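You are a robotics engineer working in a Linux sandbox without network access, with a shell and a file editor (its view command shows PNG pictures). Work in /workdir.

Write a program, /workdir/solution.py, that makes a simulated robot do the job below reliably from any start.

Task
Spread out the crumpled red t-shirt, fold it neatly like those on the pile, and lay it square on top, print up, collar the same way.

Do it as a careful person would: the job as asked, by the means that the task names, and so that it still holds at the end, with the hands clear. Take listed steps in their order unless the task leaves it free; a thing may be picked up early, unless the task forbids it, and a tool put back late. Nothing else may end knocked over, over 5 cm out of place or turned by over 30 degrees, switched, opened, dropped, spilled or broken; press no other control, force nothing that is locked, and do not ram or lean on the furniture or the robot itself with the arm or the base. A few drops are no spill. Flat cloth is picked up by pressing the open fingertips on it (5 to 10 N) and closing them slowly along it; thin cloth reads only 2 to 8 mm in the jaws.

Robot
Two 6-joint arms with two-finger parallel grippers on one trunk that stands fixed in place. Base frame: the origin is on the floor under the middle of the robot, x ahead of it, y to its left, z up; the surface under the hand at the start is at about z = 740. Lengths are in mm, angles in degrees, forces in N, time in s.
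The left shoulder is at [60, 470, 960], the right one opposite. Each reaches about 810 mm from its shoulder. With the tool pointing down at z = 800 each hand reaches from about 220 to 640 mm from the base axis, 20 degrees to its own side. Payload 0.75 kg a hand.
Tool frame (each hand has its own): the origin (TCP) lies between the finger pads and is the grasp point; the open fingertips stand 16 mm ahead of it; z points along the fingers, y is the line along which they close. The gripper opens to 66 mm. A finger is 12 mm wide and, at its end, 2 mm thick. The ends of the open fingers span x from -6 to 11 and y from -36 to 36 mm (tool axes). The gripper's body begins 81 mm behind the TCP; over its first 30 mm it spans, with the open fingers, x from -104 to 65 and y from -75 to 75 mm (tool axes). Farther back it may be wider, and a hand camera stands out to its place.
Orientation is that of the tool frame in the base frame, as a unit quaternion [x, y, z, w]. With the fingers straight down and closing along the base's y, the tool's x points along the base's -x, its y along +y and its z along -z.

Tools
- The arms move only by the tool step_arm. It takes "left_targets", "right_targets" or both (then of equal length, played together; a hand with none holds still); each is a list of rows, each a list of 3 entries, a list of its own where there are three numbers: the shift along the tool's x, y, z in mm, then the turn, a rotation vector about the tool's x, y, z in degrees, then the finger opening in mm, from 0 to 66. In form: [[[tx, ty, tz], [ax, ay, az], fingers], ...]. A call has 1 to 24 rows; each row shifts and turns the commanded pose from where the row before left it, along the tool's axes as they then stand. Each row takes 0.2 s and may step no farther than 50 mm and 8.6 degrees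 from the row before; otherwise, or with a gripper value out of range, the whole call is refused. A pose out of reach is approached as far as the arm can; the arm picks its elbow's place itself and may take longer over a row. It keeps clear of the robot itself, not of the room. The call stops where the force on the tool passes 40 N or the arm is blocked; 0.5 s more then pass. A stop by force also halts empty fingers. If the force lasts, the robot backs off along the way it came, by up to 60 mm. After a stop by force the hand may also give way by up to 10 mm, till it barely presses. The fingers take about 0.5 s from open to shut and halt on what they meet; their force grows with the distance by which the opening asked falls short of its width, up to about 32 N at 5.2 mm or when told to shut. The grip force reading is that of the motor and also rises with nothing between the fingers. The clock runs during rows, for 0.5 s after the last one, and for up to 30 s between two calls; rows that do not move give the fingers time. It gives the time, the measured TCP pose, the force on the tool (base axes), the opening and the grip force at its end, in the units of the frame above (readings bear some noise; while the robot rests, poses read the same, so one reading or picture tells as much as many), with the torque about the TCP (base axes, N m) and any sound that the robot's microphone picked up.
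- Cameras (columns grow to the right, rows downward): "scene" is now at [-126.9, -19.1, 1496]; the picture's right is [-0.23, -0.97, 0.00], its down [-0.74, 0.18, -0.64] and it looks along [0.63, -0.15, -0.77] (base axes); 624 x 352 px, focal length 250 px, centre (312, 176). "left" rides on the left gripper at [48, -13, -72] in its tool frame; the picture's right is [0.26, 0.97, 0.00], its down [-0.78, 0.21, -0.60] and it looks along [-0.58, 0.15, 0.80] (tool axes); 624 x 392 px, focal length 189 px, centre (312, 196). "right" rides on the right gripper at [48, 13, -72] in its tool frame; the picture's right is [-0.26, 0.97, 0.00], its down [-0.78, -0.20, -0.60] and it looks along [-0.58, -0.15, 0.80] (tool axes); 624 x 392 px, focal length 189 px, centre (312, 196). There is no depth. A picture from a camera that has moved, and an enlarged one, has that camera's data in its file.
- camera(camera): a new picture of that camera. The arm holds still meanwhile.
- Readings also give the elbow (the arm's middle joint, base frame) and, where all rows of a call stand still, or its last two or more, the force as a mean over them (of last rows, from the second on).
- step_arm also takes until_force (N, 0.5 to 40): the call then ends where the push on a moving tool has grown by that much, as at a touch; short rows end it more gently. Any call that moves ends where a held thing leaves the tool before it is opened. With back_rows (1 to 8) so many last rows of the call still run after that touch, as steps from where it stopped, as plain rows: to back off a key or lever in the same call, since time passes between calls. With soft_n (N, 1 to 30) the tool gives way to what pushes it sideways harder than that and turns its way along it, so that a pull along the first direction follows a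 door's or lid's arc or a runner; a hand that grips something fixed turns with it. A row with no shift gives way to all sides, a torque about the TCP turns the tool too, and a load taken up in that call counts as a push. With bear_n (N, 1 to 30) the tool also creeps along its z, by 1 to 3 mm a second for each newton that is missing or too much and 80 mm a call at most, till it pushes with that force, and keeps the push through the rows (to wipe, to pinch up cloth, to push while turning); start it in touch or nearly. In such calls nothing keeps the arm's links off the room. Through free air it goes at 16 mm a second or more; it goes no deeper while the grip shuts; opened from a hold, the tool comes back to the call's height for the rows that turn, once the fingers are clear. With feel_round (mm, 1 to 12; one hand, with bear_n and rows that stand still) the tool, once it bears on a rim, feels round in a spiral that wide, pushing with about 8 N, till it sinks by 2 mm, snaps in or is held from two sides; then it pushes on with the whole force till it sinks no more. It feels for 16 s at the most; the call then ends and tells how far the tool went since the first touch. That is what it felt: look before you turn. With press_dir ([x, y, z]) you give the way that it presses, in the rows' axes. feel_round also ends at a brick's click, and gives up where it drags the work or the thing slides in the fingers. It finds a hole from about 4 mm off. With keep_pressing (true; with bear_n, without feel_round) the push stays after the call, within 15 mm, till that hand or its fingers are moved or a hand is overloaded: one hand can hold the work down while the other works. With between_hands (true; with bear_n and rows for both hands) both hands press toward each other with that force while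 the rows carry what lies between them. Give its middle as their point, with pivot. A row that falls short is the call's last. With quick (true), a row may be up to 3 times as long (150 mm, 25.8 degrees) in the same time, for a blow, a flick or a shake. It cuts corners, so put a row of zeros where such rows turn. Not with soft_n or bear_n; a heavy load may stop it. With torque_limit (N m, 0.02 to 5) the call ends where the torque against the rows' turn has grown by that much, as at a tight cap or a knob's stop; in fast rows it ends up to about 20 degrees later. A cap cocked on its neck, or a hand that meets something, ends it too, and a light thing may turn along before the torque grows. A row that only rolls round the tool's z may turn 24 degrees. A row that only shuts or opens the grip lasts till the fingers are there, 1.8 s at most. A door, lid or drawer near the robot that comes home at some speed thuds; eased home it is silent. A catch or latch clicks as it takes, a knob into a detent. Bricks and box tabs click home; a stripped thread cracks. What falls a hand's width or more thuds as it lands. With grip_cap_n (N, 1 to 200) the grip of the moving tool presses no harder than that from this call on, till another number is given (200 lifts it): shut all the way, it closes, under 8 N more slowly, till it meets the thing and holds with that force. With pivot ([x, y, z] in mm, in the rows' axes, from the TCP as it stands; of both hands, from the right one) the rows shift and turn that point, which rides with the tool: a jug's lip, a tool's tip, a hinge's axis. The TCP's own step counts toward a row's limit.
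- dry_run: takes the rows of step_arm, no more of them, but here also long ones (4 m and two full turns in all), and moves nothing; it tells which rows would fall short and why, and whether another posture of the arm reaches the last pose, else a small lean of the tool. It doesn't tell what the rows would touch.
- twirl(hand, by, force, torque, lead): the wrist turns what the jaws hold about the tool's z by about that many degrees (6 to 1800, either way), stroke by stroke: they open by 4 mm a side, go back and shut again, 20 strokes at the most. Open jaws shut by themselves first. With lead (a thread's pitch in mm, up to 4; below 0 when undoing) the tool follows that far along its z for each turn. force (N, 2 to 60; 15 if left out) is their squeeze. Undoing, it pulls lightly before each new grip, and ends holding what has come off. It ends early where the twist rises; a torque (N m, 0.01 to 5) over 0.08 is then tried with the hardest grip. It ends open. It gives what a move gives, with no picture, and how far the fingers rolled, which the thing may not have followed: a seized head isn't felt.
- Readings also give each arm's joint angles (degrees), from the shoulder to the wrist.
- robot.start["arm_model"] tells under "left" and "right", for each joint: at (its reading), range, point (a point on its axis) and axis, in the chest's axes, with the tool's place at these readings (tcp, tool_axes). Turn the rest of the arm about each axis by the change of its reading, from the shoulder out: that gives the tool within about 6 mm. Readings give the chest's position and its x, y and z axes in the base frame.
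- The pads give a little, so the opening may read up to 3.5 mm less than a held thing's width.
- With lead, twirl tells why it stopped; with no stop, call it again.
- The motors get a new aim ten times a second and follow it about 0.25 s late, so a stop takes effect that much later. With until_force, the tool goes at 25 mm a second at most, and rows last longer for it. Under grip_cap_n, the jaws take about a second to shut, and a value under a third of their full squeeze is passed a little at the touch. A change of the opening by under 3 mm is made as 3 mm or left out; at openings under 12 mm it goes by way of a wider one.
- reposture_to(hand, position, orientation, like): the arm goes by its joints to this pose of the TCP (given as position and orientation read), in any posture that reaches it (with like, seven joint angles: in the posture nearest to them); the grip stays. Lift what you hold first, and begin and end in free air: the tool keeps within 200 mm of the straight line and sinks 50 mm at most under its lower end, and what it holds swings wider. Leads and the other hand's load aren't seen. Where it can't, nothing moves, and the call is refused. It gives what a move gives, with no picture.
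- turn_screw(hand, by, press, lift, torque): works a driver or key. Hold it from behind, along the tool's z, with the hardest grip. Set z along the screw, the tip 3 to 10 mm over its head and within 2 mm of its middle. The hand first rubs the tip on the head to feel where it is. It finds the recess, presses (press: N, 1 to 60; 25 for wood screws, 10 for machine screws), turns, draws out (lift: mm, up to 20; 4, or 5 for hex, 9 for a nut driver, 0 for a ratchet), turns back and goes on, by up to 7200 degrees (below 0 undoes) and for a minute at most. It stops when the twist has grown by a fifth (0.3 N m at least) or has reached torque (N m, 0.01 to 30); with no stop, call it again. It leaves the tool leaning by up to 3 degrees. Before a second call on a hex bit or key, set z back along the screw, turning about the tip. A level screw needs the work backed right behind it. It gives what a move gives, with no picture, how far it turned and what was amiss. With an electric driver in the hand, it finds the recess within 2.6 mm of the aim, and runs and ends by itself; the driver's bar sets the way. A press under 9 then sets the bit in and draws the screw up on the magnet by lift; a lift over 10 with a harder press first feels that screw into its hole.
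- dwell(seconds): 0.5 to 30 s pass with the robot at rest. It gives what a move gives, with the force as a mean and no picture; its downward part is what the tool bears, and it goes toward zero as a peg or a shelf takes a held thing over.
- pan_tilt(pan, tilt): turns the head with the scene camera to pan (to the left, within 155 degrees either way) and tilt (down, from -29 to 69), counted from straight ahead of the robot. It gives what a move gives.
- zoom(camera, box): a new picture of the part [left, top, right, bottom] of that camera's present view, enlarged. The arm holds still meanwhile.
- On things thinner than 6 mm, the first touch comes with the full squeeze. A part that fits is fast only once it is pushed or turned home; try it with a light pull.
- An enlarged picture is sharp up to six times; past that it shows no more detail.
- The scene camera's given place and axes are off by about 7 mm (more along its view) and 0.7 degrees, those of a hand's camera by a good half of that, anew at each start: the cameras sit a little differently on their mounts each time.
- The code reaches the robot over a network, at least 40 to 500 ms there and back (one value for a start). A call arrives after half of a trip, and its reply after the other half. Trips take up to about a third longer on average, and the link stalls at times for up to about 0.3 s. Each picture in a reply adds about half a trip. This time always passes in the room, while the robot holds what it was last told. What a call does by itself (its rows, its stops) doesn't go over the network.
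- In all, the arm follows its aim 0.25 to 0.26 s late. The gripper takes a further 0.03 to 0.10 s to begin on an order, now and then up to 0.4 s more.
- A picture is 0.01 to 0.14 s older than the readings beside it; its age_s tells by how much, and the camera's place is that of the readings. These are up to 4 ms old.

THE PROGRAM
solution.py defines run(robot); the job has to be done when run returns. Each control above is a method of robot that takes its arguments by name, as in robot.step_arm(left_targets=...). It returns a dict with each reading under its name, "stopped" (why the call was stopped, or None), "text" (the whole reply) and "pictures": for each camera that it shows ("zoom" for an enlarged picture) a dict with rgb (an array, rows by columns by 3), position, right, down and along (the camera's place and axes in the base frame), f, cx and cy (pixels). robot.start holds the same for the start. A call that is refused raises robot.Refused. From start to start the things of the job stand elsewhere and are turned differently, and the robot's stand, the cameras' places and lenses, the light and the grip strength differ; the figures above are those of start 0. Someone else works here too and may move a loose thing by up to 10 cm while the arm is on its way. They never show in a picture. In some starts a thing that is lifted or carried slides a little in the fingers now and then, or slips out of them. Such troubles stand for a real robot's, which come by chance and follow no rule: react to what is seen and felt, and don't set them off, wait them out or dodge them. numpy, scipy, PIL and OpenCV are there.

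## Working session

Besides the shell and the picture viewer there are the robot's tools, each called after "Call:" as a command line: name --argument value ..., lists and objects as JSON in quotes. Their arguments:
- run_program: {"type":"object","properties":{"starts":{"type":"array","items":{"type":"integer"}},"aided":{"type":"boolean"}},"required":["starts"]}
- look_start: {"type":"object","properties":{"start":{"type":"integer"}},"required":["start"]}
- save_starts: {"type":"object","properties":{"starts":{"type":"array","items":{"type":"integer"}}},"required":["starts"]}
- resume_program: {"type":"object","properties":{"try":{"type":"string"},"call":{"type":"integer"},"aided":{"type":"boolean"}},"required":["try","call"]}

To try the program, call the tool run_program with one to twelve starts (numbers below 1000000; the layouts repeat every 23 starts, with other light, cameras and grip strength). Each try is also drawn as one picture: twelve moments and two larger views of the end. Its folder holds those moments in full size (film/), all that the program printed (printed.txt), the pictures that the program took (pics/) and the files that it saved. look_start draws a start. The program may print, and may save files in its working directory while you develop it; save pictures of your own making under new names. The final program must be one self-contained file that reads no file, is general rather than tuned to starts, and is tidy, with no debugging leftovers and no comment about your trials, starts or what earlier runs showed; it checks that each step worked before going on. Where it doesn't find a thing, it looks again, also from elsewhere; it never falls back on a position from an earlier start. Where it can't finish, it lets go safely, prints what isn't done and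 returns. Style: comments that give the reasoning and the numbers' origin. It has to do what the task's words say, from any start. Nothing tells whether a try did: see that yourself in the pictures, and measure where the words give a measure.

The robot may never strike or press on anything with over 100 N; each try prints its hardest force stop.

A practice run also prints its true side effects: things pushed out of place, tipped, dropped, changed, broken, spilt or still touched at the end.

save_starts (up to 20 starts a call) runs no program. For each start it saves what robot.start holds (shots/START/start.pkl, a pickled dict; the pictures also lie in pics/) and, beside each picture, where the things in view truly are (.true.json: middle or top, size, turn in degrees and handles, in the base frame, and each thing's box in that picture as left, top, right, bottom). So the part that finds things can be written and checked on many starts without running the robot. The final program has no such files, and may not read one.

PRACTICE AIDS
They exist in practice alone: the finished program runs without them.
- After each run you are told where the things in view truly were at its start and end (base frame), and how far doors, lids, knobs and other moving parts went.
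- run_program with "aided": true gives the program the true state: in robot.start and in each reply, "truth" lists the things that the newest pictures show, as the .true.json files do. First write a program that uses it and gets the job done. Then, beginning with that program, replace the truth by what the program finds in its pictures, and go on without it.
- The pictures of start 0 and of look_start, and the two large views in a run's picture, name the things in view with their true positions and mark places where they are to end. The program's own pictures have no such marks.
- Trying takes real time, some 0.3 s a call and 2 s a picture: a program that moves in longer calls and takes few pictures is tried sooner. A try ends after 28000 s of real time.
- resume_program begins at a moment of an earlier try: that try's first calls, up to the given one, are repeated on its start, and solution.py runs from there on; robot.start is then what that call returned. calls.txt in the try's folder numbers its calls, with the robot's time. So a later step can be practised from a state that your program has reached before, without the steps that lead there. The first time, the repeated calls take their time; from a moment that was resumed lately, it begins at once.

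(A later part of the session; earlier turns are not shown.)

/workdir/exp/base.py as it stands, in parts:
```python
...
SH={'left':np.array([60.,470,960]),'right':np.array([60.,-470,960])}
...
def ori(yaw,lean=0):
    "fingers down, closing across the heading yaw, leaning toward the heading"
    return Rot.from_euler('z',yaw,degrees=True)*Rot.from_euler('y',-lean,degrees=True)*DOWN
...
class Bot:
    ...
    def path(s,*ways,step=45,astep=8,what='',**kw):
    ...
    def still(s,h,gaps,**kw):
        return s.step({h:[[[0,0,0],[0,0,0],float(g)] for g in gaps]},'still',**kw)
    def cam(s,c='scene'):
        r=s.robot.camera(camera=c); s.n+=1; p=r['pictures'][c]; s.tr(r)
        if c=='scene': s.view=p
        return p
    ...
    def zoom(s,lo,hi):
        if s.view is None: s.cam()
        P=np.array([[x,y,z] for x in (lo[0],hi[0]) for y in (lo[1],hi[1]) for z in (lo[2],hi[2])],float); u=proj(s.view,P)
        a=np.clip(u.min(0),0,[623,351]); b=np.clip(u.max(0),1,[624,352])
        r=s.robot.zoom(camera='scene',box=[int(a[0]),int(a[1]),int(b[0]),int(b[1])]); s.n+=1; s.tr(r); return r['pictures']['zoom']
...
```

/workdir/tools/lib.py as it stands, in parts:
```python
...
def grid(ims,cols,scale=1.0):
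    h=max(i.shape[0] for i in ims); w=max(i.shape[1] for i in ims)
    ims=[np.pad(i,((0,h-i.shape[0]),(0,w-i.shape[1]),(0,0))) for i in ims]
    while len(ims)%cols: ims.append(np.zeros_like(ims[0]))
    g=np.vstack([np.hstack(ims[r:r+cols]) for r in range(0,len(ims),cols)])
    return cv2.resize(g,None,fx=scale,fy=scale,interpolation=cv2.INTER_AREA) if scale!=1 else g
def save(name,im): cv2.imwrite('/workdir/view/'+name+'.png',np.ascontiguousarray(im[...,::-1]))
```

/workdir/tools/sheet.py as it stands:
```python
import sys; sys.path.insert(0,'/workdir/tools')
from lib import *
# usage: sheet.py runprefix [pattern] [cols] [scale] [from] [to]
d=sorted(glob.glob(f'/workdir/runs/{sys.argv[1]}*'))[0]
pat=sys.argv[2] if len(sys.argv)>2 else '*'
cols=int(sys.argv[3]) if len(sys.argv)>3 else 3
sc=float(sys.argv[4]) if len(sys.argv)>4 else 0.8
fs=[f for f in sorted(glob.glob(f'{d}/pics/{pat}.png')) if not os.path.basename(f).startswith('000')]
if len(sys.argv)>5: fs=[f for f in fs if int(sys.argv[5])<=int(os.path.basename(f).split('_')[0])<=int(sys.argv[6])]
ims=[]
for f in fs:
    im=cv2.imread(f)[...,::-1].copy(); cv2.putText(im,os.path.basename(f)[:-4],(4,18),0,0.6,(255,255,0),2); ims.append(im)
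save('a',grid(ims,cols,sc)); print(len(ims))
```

Call:
run_program --starts '[0,1,2]' --aided true

```text
start 0: the program ran to its end; ended at 19 s after 13 calls; force stops 0; side effects: holiday tee is still touched; picture: runs/006_start0/film.png
truly, at the start (base frame, mm): small red t-shirt middle [394.0, 42.0, 753.0], its own corners (two of the hem, then the upper outer ends) [[438.0, 176.0, 757.0], [318.0, 35.0, 741.0], [571.0, 74.0, 744.0], [424.0, 3.0, 756.0]], the middle of its top edge [422.0, 15.0, 750.0], 35% lying open; folded green t-shirt middle [370.0, -381.0, 792.0], turned -90.0 degrees; folded cream t-shirt middle [378.0, -375.0, 771.0], turned -89.0 degrees; folded green t-shirt middle [370.0, -383.0, 750.0], turned -91.0 degrees
truly, at the end (base frame, mm): small red t-shirt middle [418.0, 85.0, 983.0], its own corners (two of the hem, then the upper outer ends) [[402.0, 101.0, 1272.0], [323.0, 101.0, 987.0], [466.0, 108.0, 757.0], [447.0, 28.0, 923.0]], the middle of its top edge [383.0, 136.0, 832.0], 10% lying open; folded green t-shirt middle [370.0, -381.0, 792.0], turned -90.0 degrees; folded cream t-shirt middle [378.0, -375.0, 771.0], turned -89.0 degrees; folded green t-shirt middle [370.0, -383.0, 750.0], turned -91.0 degrees
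   pic 0 truth [[438.0, 176.0, 757.0], [318.0, 35.0, 741.0], [571.0, 74.0, 744.0], [424.0, 3.0, 756.0]] neck [422.0, 15.0, 750.0] open 0.35 top 788.0
2 t=3.8 real=5.2 park | l [251.1, 517.0, 1047.5] F[7.2, 1.7, 2.6] gap 66.0 grip 0.0 | r [253.6, -516.6, 1047.4] F[5.9, -1.3, 2.1] gap 66.0 grip 0.0 
   pic 3 truth [[438.0, 176.0, 757.0], [318.0, 35.0, 741.0], [571.0, 74.0, 744.0], [424.0, 3.0, 756.0]] neck [422.0, 15.0, 750.0] open 0.35 top 788.0
4 t=7.1 real=5.3 above | l [434.4, 170.2, 812.4] F[-6.9, 6.5, 1.4] gap 35.0 grip 0.0 
   pic 5 truth [[438.0, 176.0, 757.0], [318.0, 35.0, 741.0], [571.0, 74.0, 744.0], [424.0, 3.0, 756.0]] neck [422.0, 15.0, 750.0] open 0.35 top 788.0
6 t=8.7 real=16.9 down | l [437.7, 163.1, 758.2] F[-8.1, 7.4, 12.7] gap 34.9 grip 0.1 
7 t=11.4 real=50.2 still | l [436.2, 159.5, 758.7] F[-7.7, 5.9, 9.9] gap 2.3 grip 32.0 
8 t=14.7 real=72.4 lift | l [401.8, 98.5, 1278.8] F[-6.1, 7.9, -12.3] gap 2.3 grip 32.0 
   pic 9 truth [[402.0, 102.0, 1272.0], [313.0, 86.0, 991.0], [432.0, 118.0, 757.0], [455.0, 36.0, 924.0]] neck [363.0, 127.0, 832.0] open 0.09 top 1278.0
   pic 10 truth [[402.0, 101.0, 1272.0], [317.0, 87.0, 990.0], [428.0, 137.0, 758.0], [456.0, 49.0, 922.0]] neck [364.0, 139.0, 834.0] open 0.09 top 1278.0
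11 t=18.1 real=40.4 look | r [328.6, -204.1, 952.8] F[-2.2, -2.8, 1.9] gap 66.0 grip 0.0 
   pic 12 truth [[402.0, 101.0, 1272.0], [322.0, 102.0, 988.0], [459.0, 110.0, 757.0], [445.0, 28.0, 923.0]] neck [382.0, 137.0, 832.0] open 0.1 top 1278.0
   pic 13 truth [[402.0, 101.0, 1272.0], [323.0, 104.0, 987.0], [465.0, 109.0, 757.0], [445.0, 29.0, 923.0]] neck [384.0, 139.0, 832.0] open 0.1 top 1278.0

start 1: the program ran to its end; ended at 23 s after 13 calls; force stops 0; side effects: holiday tee is still touched; picture: runs/006_start1/film.png
truly, at the start (base frame, mm): small red t-shirt middle [411.0, 7.0, 753.0], its own corners (two of the hem, then the upper outer ends) [[411.0, 148.0, 757.0], [341.0, -23.0, 741.0], [570.0, 91.0, 744.0], [451.0, -21.0, 756.0]], the middle of its top edge [446.0, -10.0, 750.0], 34% lying open; folded green t-shirt middle [420.0, -381.0, 792.0], turned -90.0 degrees; folded cream t-shirt middle [428.0, -375.0, 771.0], turned -89.0 degrees; folded green t-shirt middle [420.0, -383.0, 750.0], turned -91.0 degrees
truly, at the end (base frame, mm): small red t-shirt middle [398.0, 96.0, 995.0], its own corners (two of the hem, then the upper outer ends) [[446.0, 60.0, 760.0], [427.0, 125.0, 923.0], [410.0, 93.0, 1268.0], [380.0, 105.0, 801.0]], the middle of its top edge [311.0, 66.0, 1044.0], 12% lying open; folded green t-shirt middle [420.0, -381.0, 792.0], turned -90.0 degrees; folded cream t-shirt middle [428.0, -375.0, 771.0], turned -89.0 degrees; folded green t-shirt middle [420.0, -383.0, 750.0], turned -91.0 degrees
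   pic 0 truth [[411.0, 148.0, 757.0], [341.0, -23.0, 741.0], [570.0, 91.0, 744.0], [451.0, -21.0, 756.0]] neck [446.0, -10.0, 750.0] open 0.34 top 788.0
2 t=4.0 real=6.3 park | l [254.7, 516.8, 1048.2] F[6.2, 2.6, 3.2] gap 65.9 grip 0.1 | r [251.5, -516.5, 1047.6] F[6.8, -1.4, 1.6] gap 65.9 grip 0.1 
   pic 3 truth [[411.0, 148.0, 757.0], [341.0, -23.0, 741.0], [570.0, 91.0, 744.0], [451.0, -21.0, 756.0]] neck [446.0, -10.0, 750.0] open 0.34 top 788.0
4 t=8.1 real=7.1 above | l [555.0, 93.5, 811.3] F[-11.2, 8.6, 0.8] gap 34.9 grip 0.0 
   pic 5 truth [[411.0, 148.0, 757.0], [341.0, -23.0, 741.0], [570.0, 91.0, 744.0], [451.0, -21.0, 756.0]] neck [446.0, -10.0, 750.0] open 0.34 top 788.0
6 t=10.3 real=13.9 down | l [564.8, 82.3, 755.8] F[-11.3, 9.1, 6.9] gap 34.9 grip 0.1 
7 t=13.4 real=56.5 still | l [566.0, 79.0, 755.0] F[-9.5, 5.8, 10.2] gap 2.2 grip 18.0 
8 t=17.1 real=74.5 lift | l [402.0, 103.0, 1279.7] F[-7.7, 9.7, -14.0] gap 2.2 grip 18.3 
   pic 9 truth [[446.0, 26.0, 764.0], [442.0, 100.0, 923.0], [410.0, 93.0, 1267.0], [388.0, 132.0, 799.0]] neck [333.0, 180.0, 1045.0] open 0.14 top 1286.0
   pic 10 truth [[352.0, 42.0, 764.0], [419.0, 62.0, 923.0], [410.0, 93.0, 1267.0], [395.0, 106.0, 800.0]] neck [338.0, 169.0, 1041.0] open 0.12 top 1286.0
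11 t=21.5 real=42.4 look | r [332.9, -203.9, 953.9] F[-2.5, -2.3, 3.0] gap 65.9 grip 0.1 
   pic 12 truth [[443.0, 55.0, 760.0], [438.0, 122.0, 924.0], [410.0, 93.0, 1268.0], [389.0, 114.0, 801.0]] neck [311.0, 82.0, 1042.0] open 0.11 top 1287.0
   pic 13 truth [[450.0, 62.0, 760.0], [430.0, 126.0, 924.0], [410.0, 93.0, 1268.0], [380.0, 105.0, 801.0]] neck [308.0, 72.0, 1044.0] open 0.11 top 1287.0

start 2: the program ran to its end; ended at 36 s after 16 calls; force stops 0; side effects: none; picture: runs/006_start2/film.png
truly, at the start (base frame, mm): small red t-shirt middle [389.0, 67.0, 753.0], its own corners (two of the hem, then the upper outer ends) [[416.0, 205.0, 757.0], [314.0, 52.0, 741.0], [561.0, 118.0, 744.0], [422.0, 32.0, 756.0]], the middle of its top edge [419.0, 43.0, 750.0], 34% lying open; folded green t-shirt middle [420.0, -281.0, 792.0], turned -90.0 degrees; folded cream t-shirt middle [428.0, -275.0, 771.0], turned -89.0 degrees; folded green t-shirt middle [420.0, -283.0, 750.0], turned -91.0 degrees
truly, at the end (base frame, mm): small red t-shirt middle [397.0, 86.0, 755.0], its own corners (two of the hem, then the upper outer ends) [[427.0, 342.0, 765.0], [321.0, 105.0, 742.0], [480.0, 106.0, 741.0], [400.0, -19.0, 759.0]], the middle of its top edge [387.0, 24.0, 742.0], 33% lying open; folded green t-shirt middle [420.0, -281.0, 792.0], turned -90.0 degrees; folded cream t-shirt middle [428.0, -275.0, 771.0], turned -89.0 degrees; folded green t-shirt middle [420.0, -283.0, 750.0], turned -91.0 degrees
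   pic 0 truth [[416.0, 205.0, 757.0], [314.0, 52.0, 741.0], [561.0, 118.0, 744.0], [422.0, 32.0, 756.0]] neck [419.0, 43.0, 750.0] open 0.34 top 788.0
2 t=4.5 real=7.5 park | l [251.2, 515.7, 1047.9] F[7.4, 1.3, 4.5] gap 66.0 grip 0.0 | r [249.5, -514.1, 1048.2] F[4.3, -0.4, 4.0] gap 66.0 grip 0.0 
   pic 3 truth [[416.0, 205.0, 757.0], [314.0, 52.0, 741.0], [561.0, 118.0, 744.0], [422.0, 32.0, 756.0]] neck [419.0, 43.0, 750.0] open 0.34 top 788.0
4 t=7.9 real=6.2 above | l [411.8, 199.1, 814.5] F[-6.9, 6.7, 0.8] gap 35.0 grip 0.0 
   pic 5 truth [[416.0, 205.0, 757.0], [314.0, 52.0, 741.0], [561.0, 118.0, 744.0], [422.0, 32.0, 756.0]] neck [419.0, 43.0, 750.0] open 0.34 top 788.0
6 t=9.9 real=17.4 down | l [418.6, 190.0, 758.6] F[-9.5, 7.4, 19.5] gap 34.9 grip 0.0 
7 t=17.5 real=136.3 still | l [417.7, 187.1, 758.9] F[-0.4, -0.7, 9.8] gap 5.0 grip 6.5 
8 t=20.9 real=47.0 lift | l [404.1, 100.7, 1281.1] F[-8.3, 10.2, -13.3] gap 3.6 grip 2.6 
   pic 9 truth [[399.0, 102.0, 1281.0], [338.0, 95.0, 985.0], [476.0, 66.0, 761.0], [424.0, 86.0, 923.0]] neck [355.0, 54.0, 837.0] open 0.1 top 1282.0
   pic 10 truth [[399.0, 102.0, 1281.0], [345.0, 100.0, 984.0], [481.0, 58.0, 762.0], [430.0, 83.0, 924.0]] neck [363.0, 63.0, 835.0] open 0.1 top 1282.0
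11 t=26.2 real=47.7 lay | l [425.5, 321.9, 805.8] F[2.0, -1.6, 4.1] gap 3.7 grip 3.0 
12 t=29.7 real=14.5 park | l [249.5, 523.9, 1042.3] F[0.8, 0.3, -5.6] gap 65.8 grip 0.1 
   pic 13 truth [[427.0, 342.0, 765.0], [321.0, 105.0, 742.0], [480.0, 106.0, 741.0], [400.0, -19.0, 759.0]] neck [387.0, 24.0, 742.0] open 0.33 top 790.0
14 t=32.1 real=4.4 dwell | l [249.1, 525.2, 1044.4] F[1.5, -0.5, -5.5] gap 65.8 grip 0.0 
15 t=33.9 real=2.1 dwell | l [249.2, 525.4, 1044.9] F[2.7, 0.2, -4.9] gap 65.8 grip 0.1 
16 t=35.7 real=2.1 dwell | l [249.4, 525.6, 1045.3] F[2.3, 0.0, -2.6] gap 65.8 grip 0.0
```

```bash
cd /workdir; ls runs; ls -l --time-style=full-iso runs/00[678]*/solution.py runs/00[678]*/printed.txt
```

```text
002_start1
004_start0
005_start0
006_start0
006_start1
006_start2
-rw-r--r-- 1 agent agent 1662 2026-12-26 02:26:02.935265070 +0000 runs/006_start0/printed.txt
-rw-r--r-- 1 agent agent 5875 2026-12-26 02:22:45.345454854 +0000 runs/006_start0/solution.py
-rw-r--r-- 1 agent agent 1676 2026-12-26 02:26:15.083265582 +0000 runs/006_start1/printed.txt
-rw-r--r-- 1 agent agent 5875 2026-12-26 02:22:42.970984046 +0000 runs/006_start1/solution.py
-rw-r--r-- 1 agent agent 1861 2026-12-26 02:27:26.614907974 +0000 runs/006_start2/printed.txt
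-rw-r--r-- 1 agent agent 5875 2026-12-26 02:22:40.356767896 +0000 runs/006_start2/solution.py
```

```bash
cd /workdir; python3 -c "
import sys; sys.path.insert(0,'tools')
from lib import *
ims=[]
for s in range(3):
    fs=sorted(glob.glob(f'runs/006_start{s}/pics/*.png'))[4:]
    print(fs)
    fs=[f for f in fs if 'scene' not in f]
    ims+=[cv2.imread(f)[...,::-1] for f in fs]
save('a',grid(ims,4,0.75))
"
```

```text
['runs/006_start0/pics/005_left.png', 'runs/006_start0/pics/010_scene.png', 'runs/006_start0/pics/011_zoom.png', 'runs/006_start0/pics/013_right.png', 'runs/006_start0/pics/014_zoom.png']
['runs/006_start1/pics/005_left.png', 'runs/006_start1/pics/011_scene.png', 'runs/006_start1/pics/012_zoom.png', 'runs/006_start1/pics/014_right.png', 'runs/006_start1/pics/015_zoom.png']
['runs/006_start2/pics/005_left.png', 'runs/006_start2/pics/011_scene.png', 'runs/006_start2/pics/012_zoom.png', 'runs/006_start2/pics/016_zoom.png']
```

View /workdir/view/a.png

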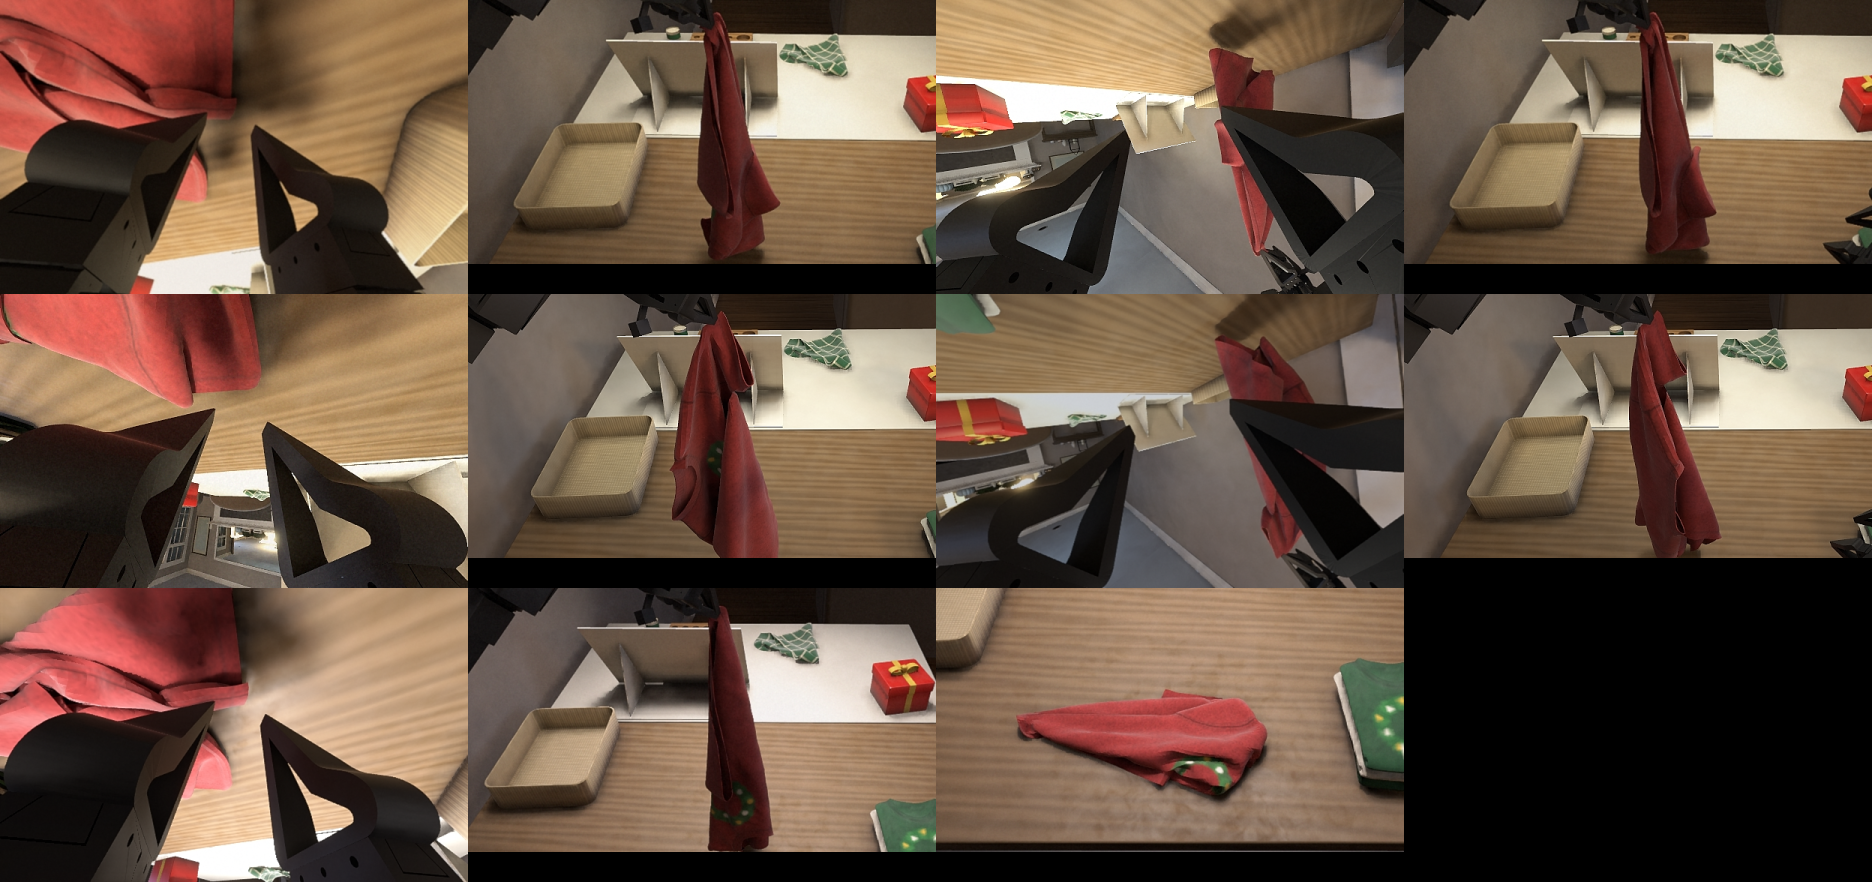

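```bash
cd /workdir
cat > exp/e3.py <<'E'
def run(robot):
    b=Bot(robot); b.g['left']=0
    b.cam(); p=np.array(b.shirt['own_corners'][1])
    R=ori(25,90); z=R.apply([0,0,1])
    b.path({'right':(p-z*70+[0,0,10],R,60)},what='pre'); b.cam('right')
    p=np.array(b.shirt['own_corners'][1])
    b.path({'right':(p+z*2+[0,0,10],R,60)},{'right':(None,None,0),'n':2},what='grip'); b.cam('right')
    b.path({'left':([450,190,1250],ori(-30,45)),'right':([400,-40,1150],ori(30,60))},{'left':([480,195,1230],ori(-30,45)),'right':([480,-85,1230],ori(30,45))},what='stretch')
    b.cam(); b.zoom([480,-220,760],[480,300,1250])
    b.path({'left':([300,195,1190],ori(-45,30)),'right':([300,-85,1190],ori(45,30))},what='back')
    b.zoom([300,-220,760],[300,300,1200])
    b.path({'left':([340,195,1080],ori(-45,30)),'right':([340,-85,1080],ori(45,30))},
           {'left':([660,195,800],ori(-25,35)),'right':([660,-85,800],ori(30,45))},
           {'left':([690,195,765],ori(-25,35)),'right':([690,-85,765],ori(30,45))},what='lay')
    b.zoom([230,-220,740],[750,330,760])
    b.path({'left':(None,None,40),'right':(None,None,40),'n':3},{'left':([680,230,850],),'right':([680,-120,850],)},{h:([250,SH[h][1]*1.1,1050],ori(0),66) for h in SH},what='park')
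    b.zoom([230,-220,740],[750,330,760])
E
cat exp/base.py exp/e3.py > solution.py; cat runs/006_start0/calls.txt
```

```text
1 1.3 s pan_tilt
2 3.8 s step_arm
3 4.0 s camera
4 7.1 s step_arm
5 7.3 s camera
6 8.7 s step_arm
7 11.4 s step_arm
8 14.7 s step_arm
9 15.0 s camera
10 15.3 s zoom
11 18.1 s step_arm
12 18.3 s camera
13 18.7 s zoom
```

Call:
resume_program --try "006_start0" --call 13 --aided true

```text
start 0: the program ran to its end; ended at 36 s after 14 calls; force stops 0; side effects: none; picture: runs/007_start0/film.png
truly, at the start (base frame, mm): small red t-shirt middle [394.0, 42.0, 753.0], its own corners (two of the hem, then the upper outer ends) [[438.0, 176.0, 757.0], [318.0, 35.0, 741.0], [571.0, 74.0, 744.0], [424.0, 3.0, 756.0]], the middle of its top edge [422.0, 15.0, 750.0], 35% lying open; folded green t-shirt middle [370.0, -381.0, 792.0], turned -90.0 degrees; folded cream t-shirt middle [378.0, -375.0, 771.0], turned -89.0 degrees; folded green t-shirt middle [370.0, -383.0, 750.0], turned -91.0 degrees
truly, at the end (base frame, mm): small red t-shirt middle [454.0, 180.0, 756.0], its own corners (two of the hem, then the upper outer ends) [[698.0, 195.0, 763.0], [434.0, 223.0, 789.0], [500.0, 170.0, 741.0], [376.0, 106.0, 755.0]], the middle of its top edge [400.0, 235.0, 741.0], 31% lying open; low laundry basket middle [640.0, 470.0, 777.0], turned -87.0 degrees; gift tray leaflet middle [926.0, 230.0, 873.0], turned 90.0 degrees; folded cream t-shirt middle [378.0, -375.0, 771.0], turned -89.0 degrees; folded green t-shirt middle [370.0, -381.0, 792.0], turned -90.0 degrees; folded green t-shirt middle [370.0, -383.0, 750.0], turned -91.0 degrees; gift box middle [930.0, -440.0, 788.0], turned 102.0 degrees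; box lid middle [930.0, -440.0, 837.0], turned 102.0 degrees
   pic 1 truth [[402.0, 101.0, 1272.0], [323.0, 98.0, 987.0], [466.0, 107.0, 757.0], [448.0, 27.0, 923.0]] neck [382.0, 134.0, 832.0] open 0.1 top 1278.0
2 t=21.3 real=21.0 pre | r [259.3, 67.8, 993.7] F[-0.3, -8.2, 1.7] gap 60.0 grip 0.1 
   pic 3 truth [[402.0, 101.0, 1272.0], [322.0, 95.0, 988.0], [459.0, 111.0, 757.0], [451.0, 30.0, 924.0]] neck [379.0, 133.0, 832.0] open 0.1 top 1278.0
4 t=23.5 real=19.6 grip | r [322.7, 96.8, 997.7] F[-1.7, -10.6, 1.4] gap 0.0 grip 24.9 
   pic 5 truth [[402.0, 101.0, 1272.0], [335.0, 122.0, 984.0], [463.0, 104.0, 757.0], [442.0, 25.0, 924.0]] neck [384.0, 137.0, 832.0] open 0.09 top 1278.0
6 t=26.4 real=26.9 stretch | l [478.8, 194.6, 1234.1] F[-2.2, -0.8, 0.7] gap 2.3 grip 31.8 | r [480.8, -81.4, 1227.4] F[-7.7, -9.3, -10.3] gap 0.0 grip 24.2 
   pic 7 truth [[479.0, 197.0, 1227.0], [405.0, 187.0, 941.0], [471.0, 186.0, 741.0], [525.0, 121.0, 878.0]] neck [463.0, 232.0, 786.0] open 0.09 top 1233.0
   pic 8 truth [[479.0, 197.0, 1226.0], [400.0, 187.0, 942.0], [471.0, 186.0, 741.0], [522.0, 122.0, 878.0]] neck [458.0, 228.0, 786.0] open 0.09 top 1233.0
9 t=28.8 real=24.3 back | l [307.6, 189.2, 1180.2] F[5.0, -4.6, 3.8] gap 2.2 grip 32.7 | r [305.3, -80.1, 1184.0] F[4.8, 9.3, 6.1] gap 0.0 grip 24.3 
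   pic 10 truth [[305.0, 193.0, 1173.0], [206.0, 182.0, 892.0], [456.0, 182.0, 742.0], [259.0, 106.0, 822.0]] neck [348.0, 231.0, 742.0] open 0.18 top 1176.0
11 t=32.8 real=47.2 lay | l [683.5, 190.6, 773.0] F[-14.0, 4.2, 2.6] gap 2.3 grip 31.9 | r [676.6, -83.7, 779.1] F[-15.2, -9.3, 3.8] gap 0.0 grip 25.6 
     ['right hand out of reach, approached as far as the arm can: row 15 (row 15: joint 2, 4, 6 at its end (1 is at the shoulder); short by 11.0 mm and 2.0 degrees)']
   pic 12 truth [[684.0, 195.0, 768.0], [434.0, 221.0, 788.0], [500.0, 170.0, 741.0], [378.0, 106.0, 757.0]] neck [400.0, 235.0, 742.0] open 0.31 top 797.0
13 t=35.1 real=25.5 park | l [679.5, 231.0, 823.5] F[14.2, -4.7, -2.6] gap 40.3 grip 0.0 | r [673.4, -102.0, 787.8] F[16.3, 11.7, -5.9] gap 40.0 grip 0.0 
     ['right hand out of reach, approached as far as the arm can: row 5 (row 5: joint 4, 6 at its end (1 is at the shoulder); short by 40.0 mm and 1.0 degrees)']
   pic 14 truth [[698.0, 195.0, 763.0], [434.0, 223.0, 789.0], [500.0, 170.0, 741.0], [376.0, 106.0, 755.0]] neck [400.0, 235.0, 741.0] open 0.31 top 795.0
```

```bash
cd /workdir; python3 tools/sheet.py 007 '*' 3 1
```

```text
9
```

View /workdir/view/a.png

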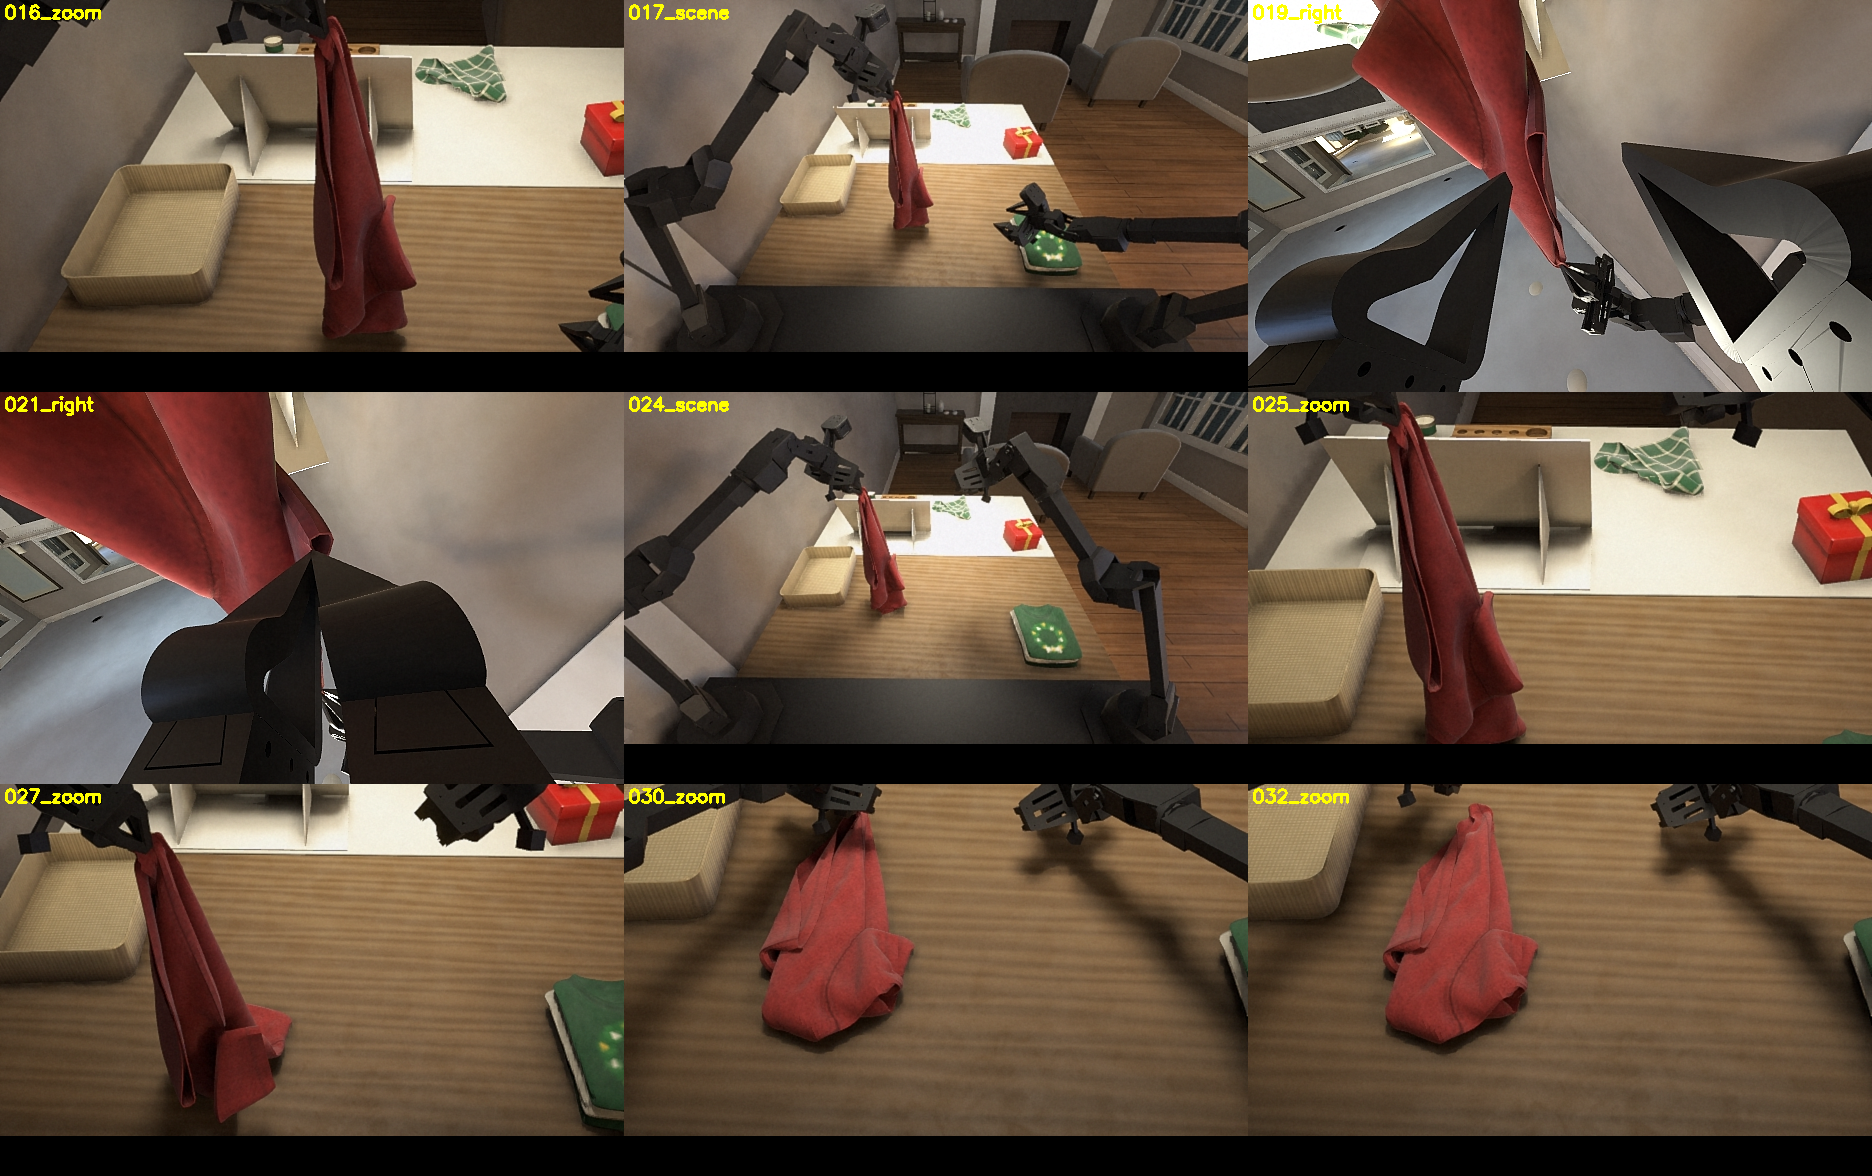

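```bash
cd /workdir
cat > exp/e3.py <<'E'
def run(robot):
    b=Bot(robot); b.g['left']=0
    b.cam(); p=np.array(b.shirt['own_corners'][1])
    R=ori(20,90); z=R.apply([0,0,1])
    b.path({'right':(p-z*70+[0,0,15],R,66)},what='pre')
    b.path({'right':(p+z*8+[0,0,15],R,66)},{'n':2},what='in'); b.cam('right')
    b.still('right',[0,0]); b.cam('right')
    if b.r['right_finger_gap']<0.8: return
    b.path({'left':([450,190,1250],ori(-30,45)),'right':([400,-40,1150],ori(30,60))},{'left':([480,175,1230],ori(-30,45)),'right':([480,-105,1230],ori(30,45))},what='stretch')
    b.cam(); b.zoom([480,-220,760],[480,300,1250])
    b.path({'left':([300,175,1190],ori(-45,30)),'right':([300,-105,1190],ori(45,30))},what='back')
    b.zoom([300,-220,760],[300,300,1200])
    b.path({'left':([340,175,1080],ori(-45,30)),'right':([340,-105,1080],ori(45,30))},
           {'left':([620,175,810],ori(-28,35)),'right':([620,-105,810],ori(33,40))},
           {'left':([660,175,765],ori(-26,35)),'right':([660,-105,765],ori(31,40))},what='lay')
    b.zoom([230,-220,740],[750,330,760])
    b.path({'left':(None,None,40),'right':(None,None,40),'n':3},{'left':([660,210,850],),'right':([660,-140,850],)},{h:([250,SH[h][1]*1.1,1050],ori(0),66) for h in SH},what='park')
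    b.zoom([230,-220,740],[750,330,760])
E
cat exp/base.py exp/e3.py > solution.py
```

```text
(no output)
```

Call:
resume_program --try "006_start0" --call 13 --aided true

```text
start 0: the program ran to its end; ended at 36 s after 15 calls; force stops 0; side effects: holiday tee is still touched; picture: runs/008_start0/film.png
truly, at the start (base frame, mm): small red t-shirt middle [394.0, 42.0, 753.0], its own corners (two of the hem, then the upper outer ends) [[438.0, 176.0, 757.0], [318.0, 35.0, 741.0], [571.0, 74.0, 744.0], [424.0, 3.0, 756.0]], the middle of its top edge [422.0, 15.0, 750.0], 35% lying open; folded green t-shirt middle [370.0, -381.0, 792.0], turned -90.0 degrees; folded cream t-shirt middle [378.0, -375.0, 771.0], turned -89.0 degrees; folded green t-shirt middle [370.0, -383.0, 750.0], turned -91.0 degrees
truly, at the end (base frame, mm): small red t-shirt middle [473.0, 44.0, 749.0], its own corners (two of the hem, then the upper outer ends) [[657.0, 185.0, 764.0], [645.0, -91.0, 753.0], [360.0, -154.0, 741.0], [368.0, 204.0, 743.0]], the middle of its top edge [338.0, 57.0, 742.0], 74% lying open; low laundry basket middle [640.0, 470.0, 777.0], turned -87.0 degrees; gift tray leaflet middle [926.0, 230.0, 873.0], turned 90.0 degrees; folded cream t-shirt middle [378.0, -375.0, 771.0], turned -89.0 degrees; folded green t-shirt middle [370.0, -381.0, 792.0], turned -90.0 degrees; folded green t-shirt middle [370.0, -383.0, 750.0], turned -91.0 degrees; gift box middle [930.0, -440.0, 788.0], turned 102.0 degrees; box lid middle [930.0, -440.0, 837.0], turned 102.0 degrees
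   pic 1 truth [[402.0, 101.0, 1272.0], [323.0, 99.0, 987.0], [466.0, 107.0, 757.0], [448.0, 27.0, 923.0]] neck [382.0, 135.0, 832.0] open 0.1 top 1278.0
2 t=21.3 real=14.3 pre | r [257.2, 74.8, 998.5] F[-0.2, -8.6, 1.5] gap 66.0 grip 0.1 
3 t=22.8 real=8.1 in | r [328.5, 102.1, 1001.7] F[-2.9, -9.7, 2.2] gap 66.0 grip 0.2 
   pic 4 truth [[402.0, 101.0, 1272.0], [331.0, 94.0, 987.0], [466.0, 104.0, 757.0], [442.0, 25.0, 923.0]] neck [385.0, 137.0, 832.0] open 0.1 top 1278.0
5 t=24.6 real=10.4 still | r [329.1, 103.4, 1001.2] F[-1.2, -8.5, 1.2] gap 2.4 grip 31.9 
   pic 6 truth [[402.0, 101.0, 1272.0], [336.0, 116.0, 986.0], [463.0, 100.0, 757.0], [440.0, 22.0, 923.0]] neck [387.0, 136.0, 832.0] open 0.09 top 1278.0
7 t=27.3 real=19.9 stretch | l [476.6, 173.1, 1229.3] F[-8.0, 4.7, -8.4] gap 2.3 grip 32.4 | r [477.3, -102.8, 1228.3] F[-7.6, -6.5, -7.6] gap 2.4 grip 31.9 
   pic 8 truth [[477.0, 176.0, 1222.0], [481.0, -103.0, 1214.0], [560.0, -112.0, 861.0], [561.0, 157.0, 875.0]] neck [538.0, 49.0, 800.0] open 0.15 top 1229.0
   pic 9 truth [[477.0, 176.0, 1222.0], [481.0, -103.0, 1214.0], [546.0, -113.0, 859.0], [585.0, 200.0, 886.0]] neck [516.0, 50.0, 798.0] open 0.15 top 1229.0
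10 t=29.7 real=22.2 back | l [309.6, 168.8, 1182.6] F[5.1, -6.4, 4.0] gap 2.2 grip 32.2 | r [306.6, -99.9, 1184.8] F[4.7, 10.1, 5.8] gap 2.3 grip 32.3 
   pic 11 truth [[308.0, 173.0, 1176.0], [307.0, -105.0, 1170.0], [303.0, -138.0, 807.0], [291.0, 188.0, 825.0]] neck [287.0, 50.0, 748.0] open 0.14 top 1178.0
12 t=33.5 real=32.9 lay | l [653.6, 172.1, 775.1] F[-12.5, 5.0, 3.4] gap 2.3 grip 31.9 | r [650.8, -101.9, 771.6] F[-14.0, -7.2, 2.9] gap 2.2 grip 31.6 
   pic 13 truth [[655.0, 176.0, 770.0], [651.0, -99.0, 757.0], [360.0, -154.0, 741.0], [368.0, 204.0, 743.0]] neck [338.0, 57.0, 742.0] open 0.72 top 786.0
14 t=35.6 real=20.1 park | l [656.0, 194.1, 785.1] F[13.0, -5.9, -4.9] gap 40.3 grip 0.0 | r [651.1, -109.1, 764.0] F[4.9, 2.4, -2.7] gap 40.2 grip 0.1 
     ['right hand out of reach, approached as far as the arm can: row 4 (row 4: joint 4, 6 at its end (1 is at the shoulder); short by 35.0 mm and 2.0 degrees)']
   pic 15 truth [[657.0, 185.0, 764.0], [645.0, -91.0, 753.0], [360.0, -154.0, 741.0], [368.0, 204.0, 743.0]] neck [338.0, 57.0, 742.0] open 0.74 top 786.0
```

```bash
cd /workdir; python3 tools/sheet.py 008 '*' 3 1 18 99
```

```text
8
```

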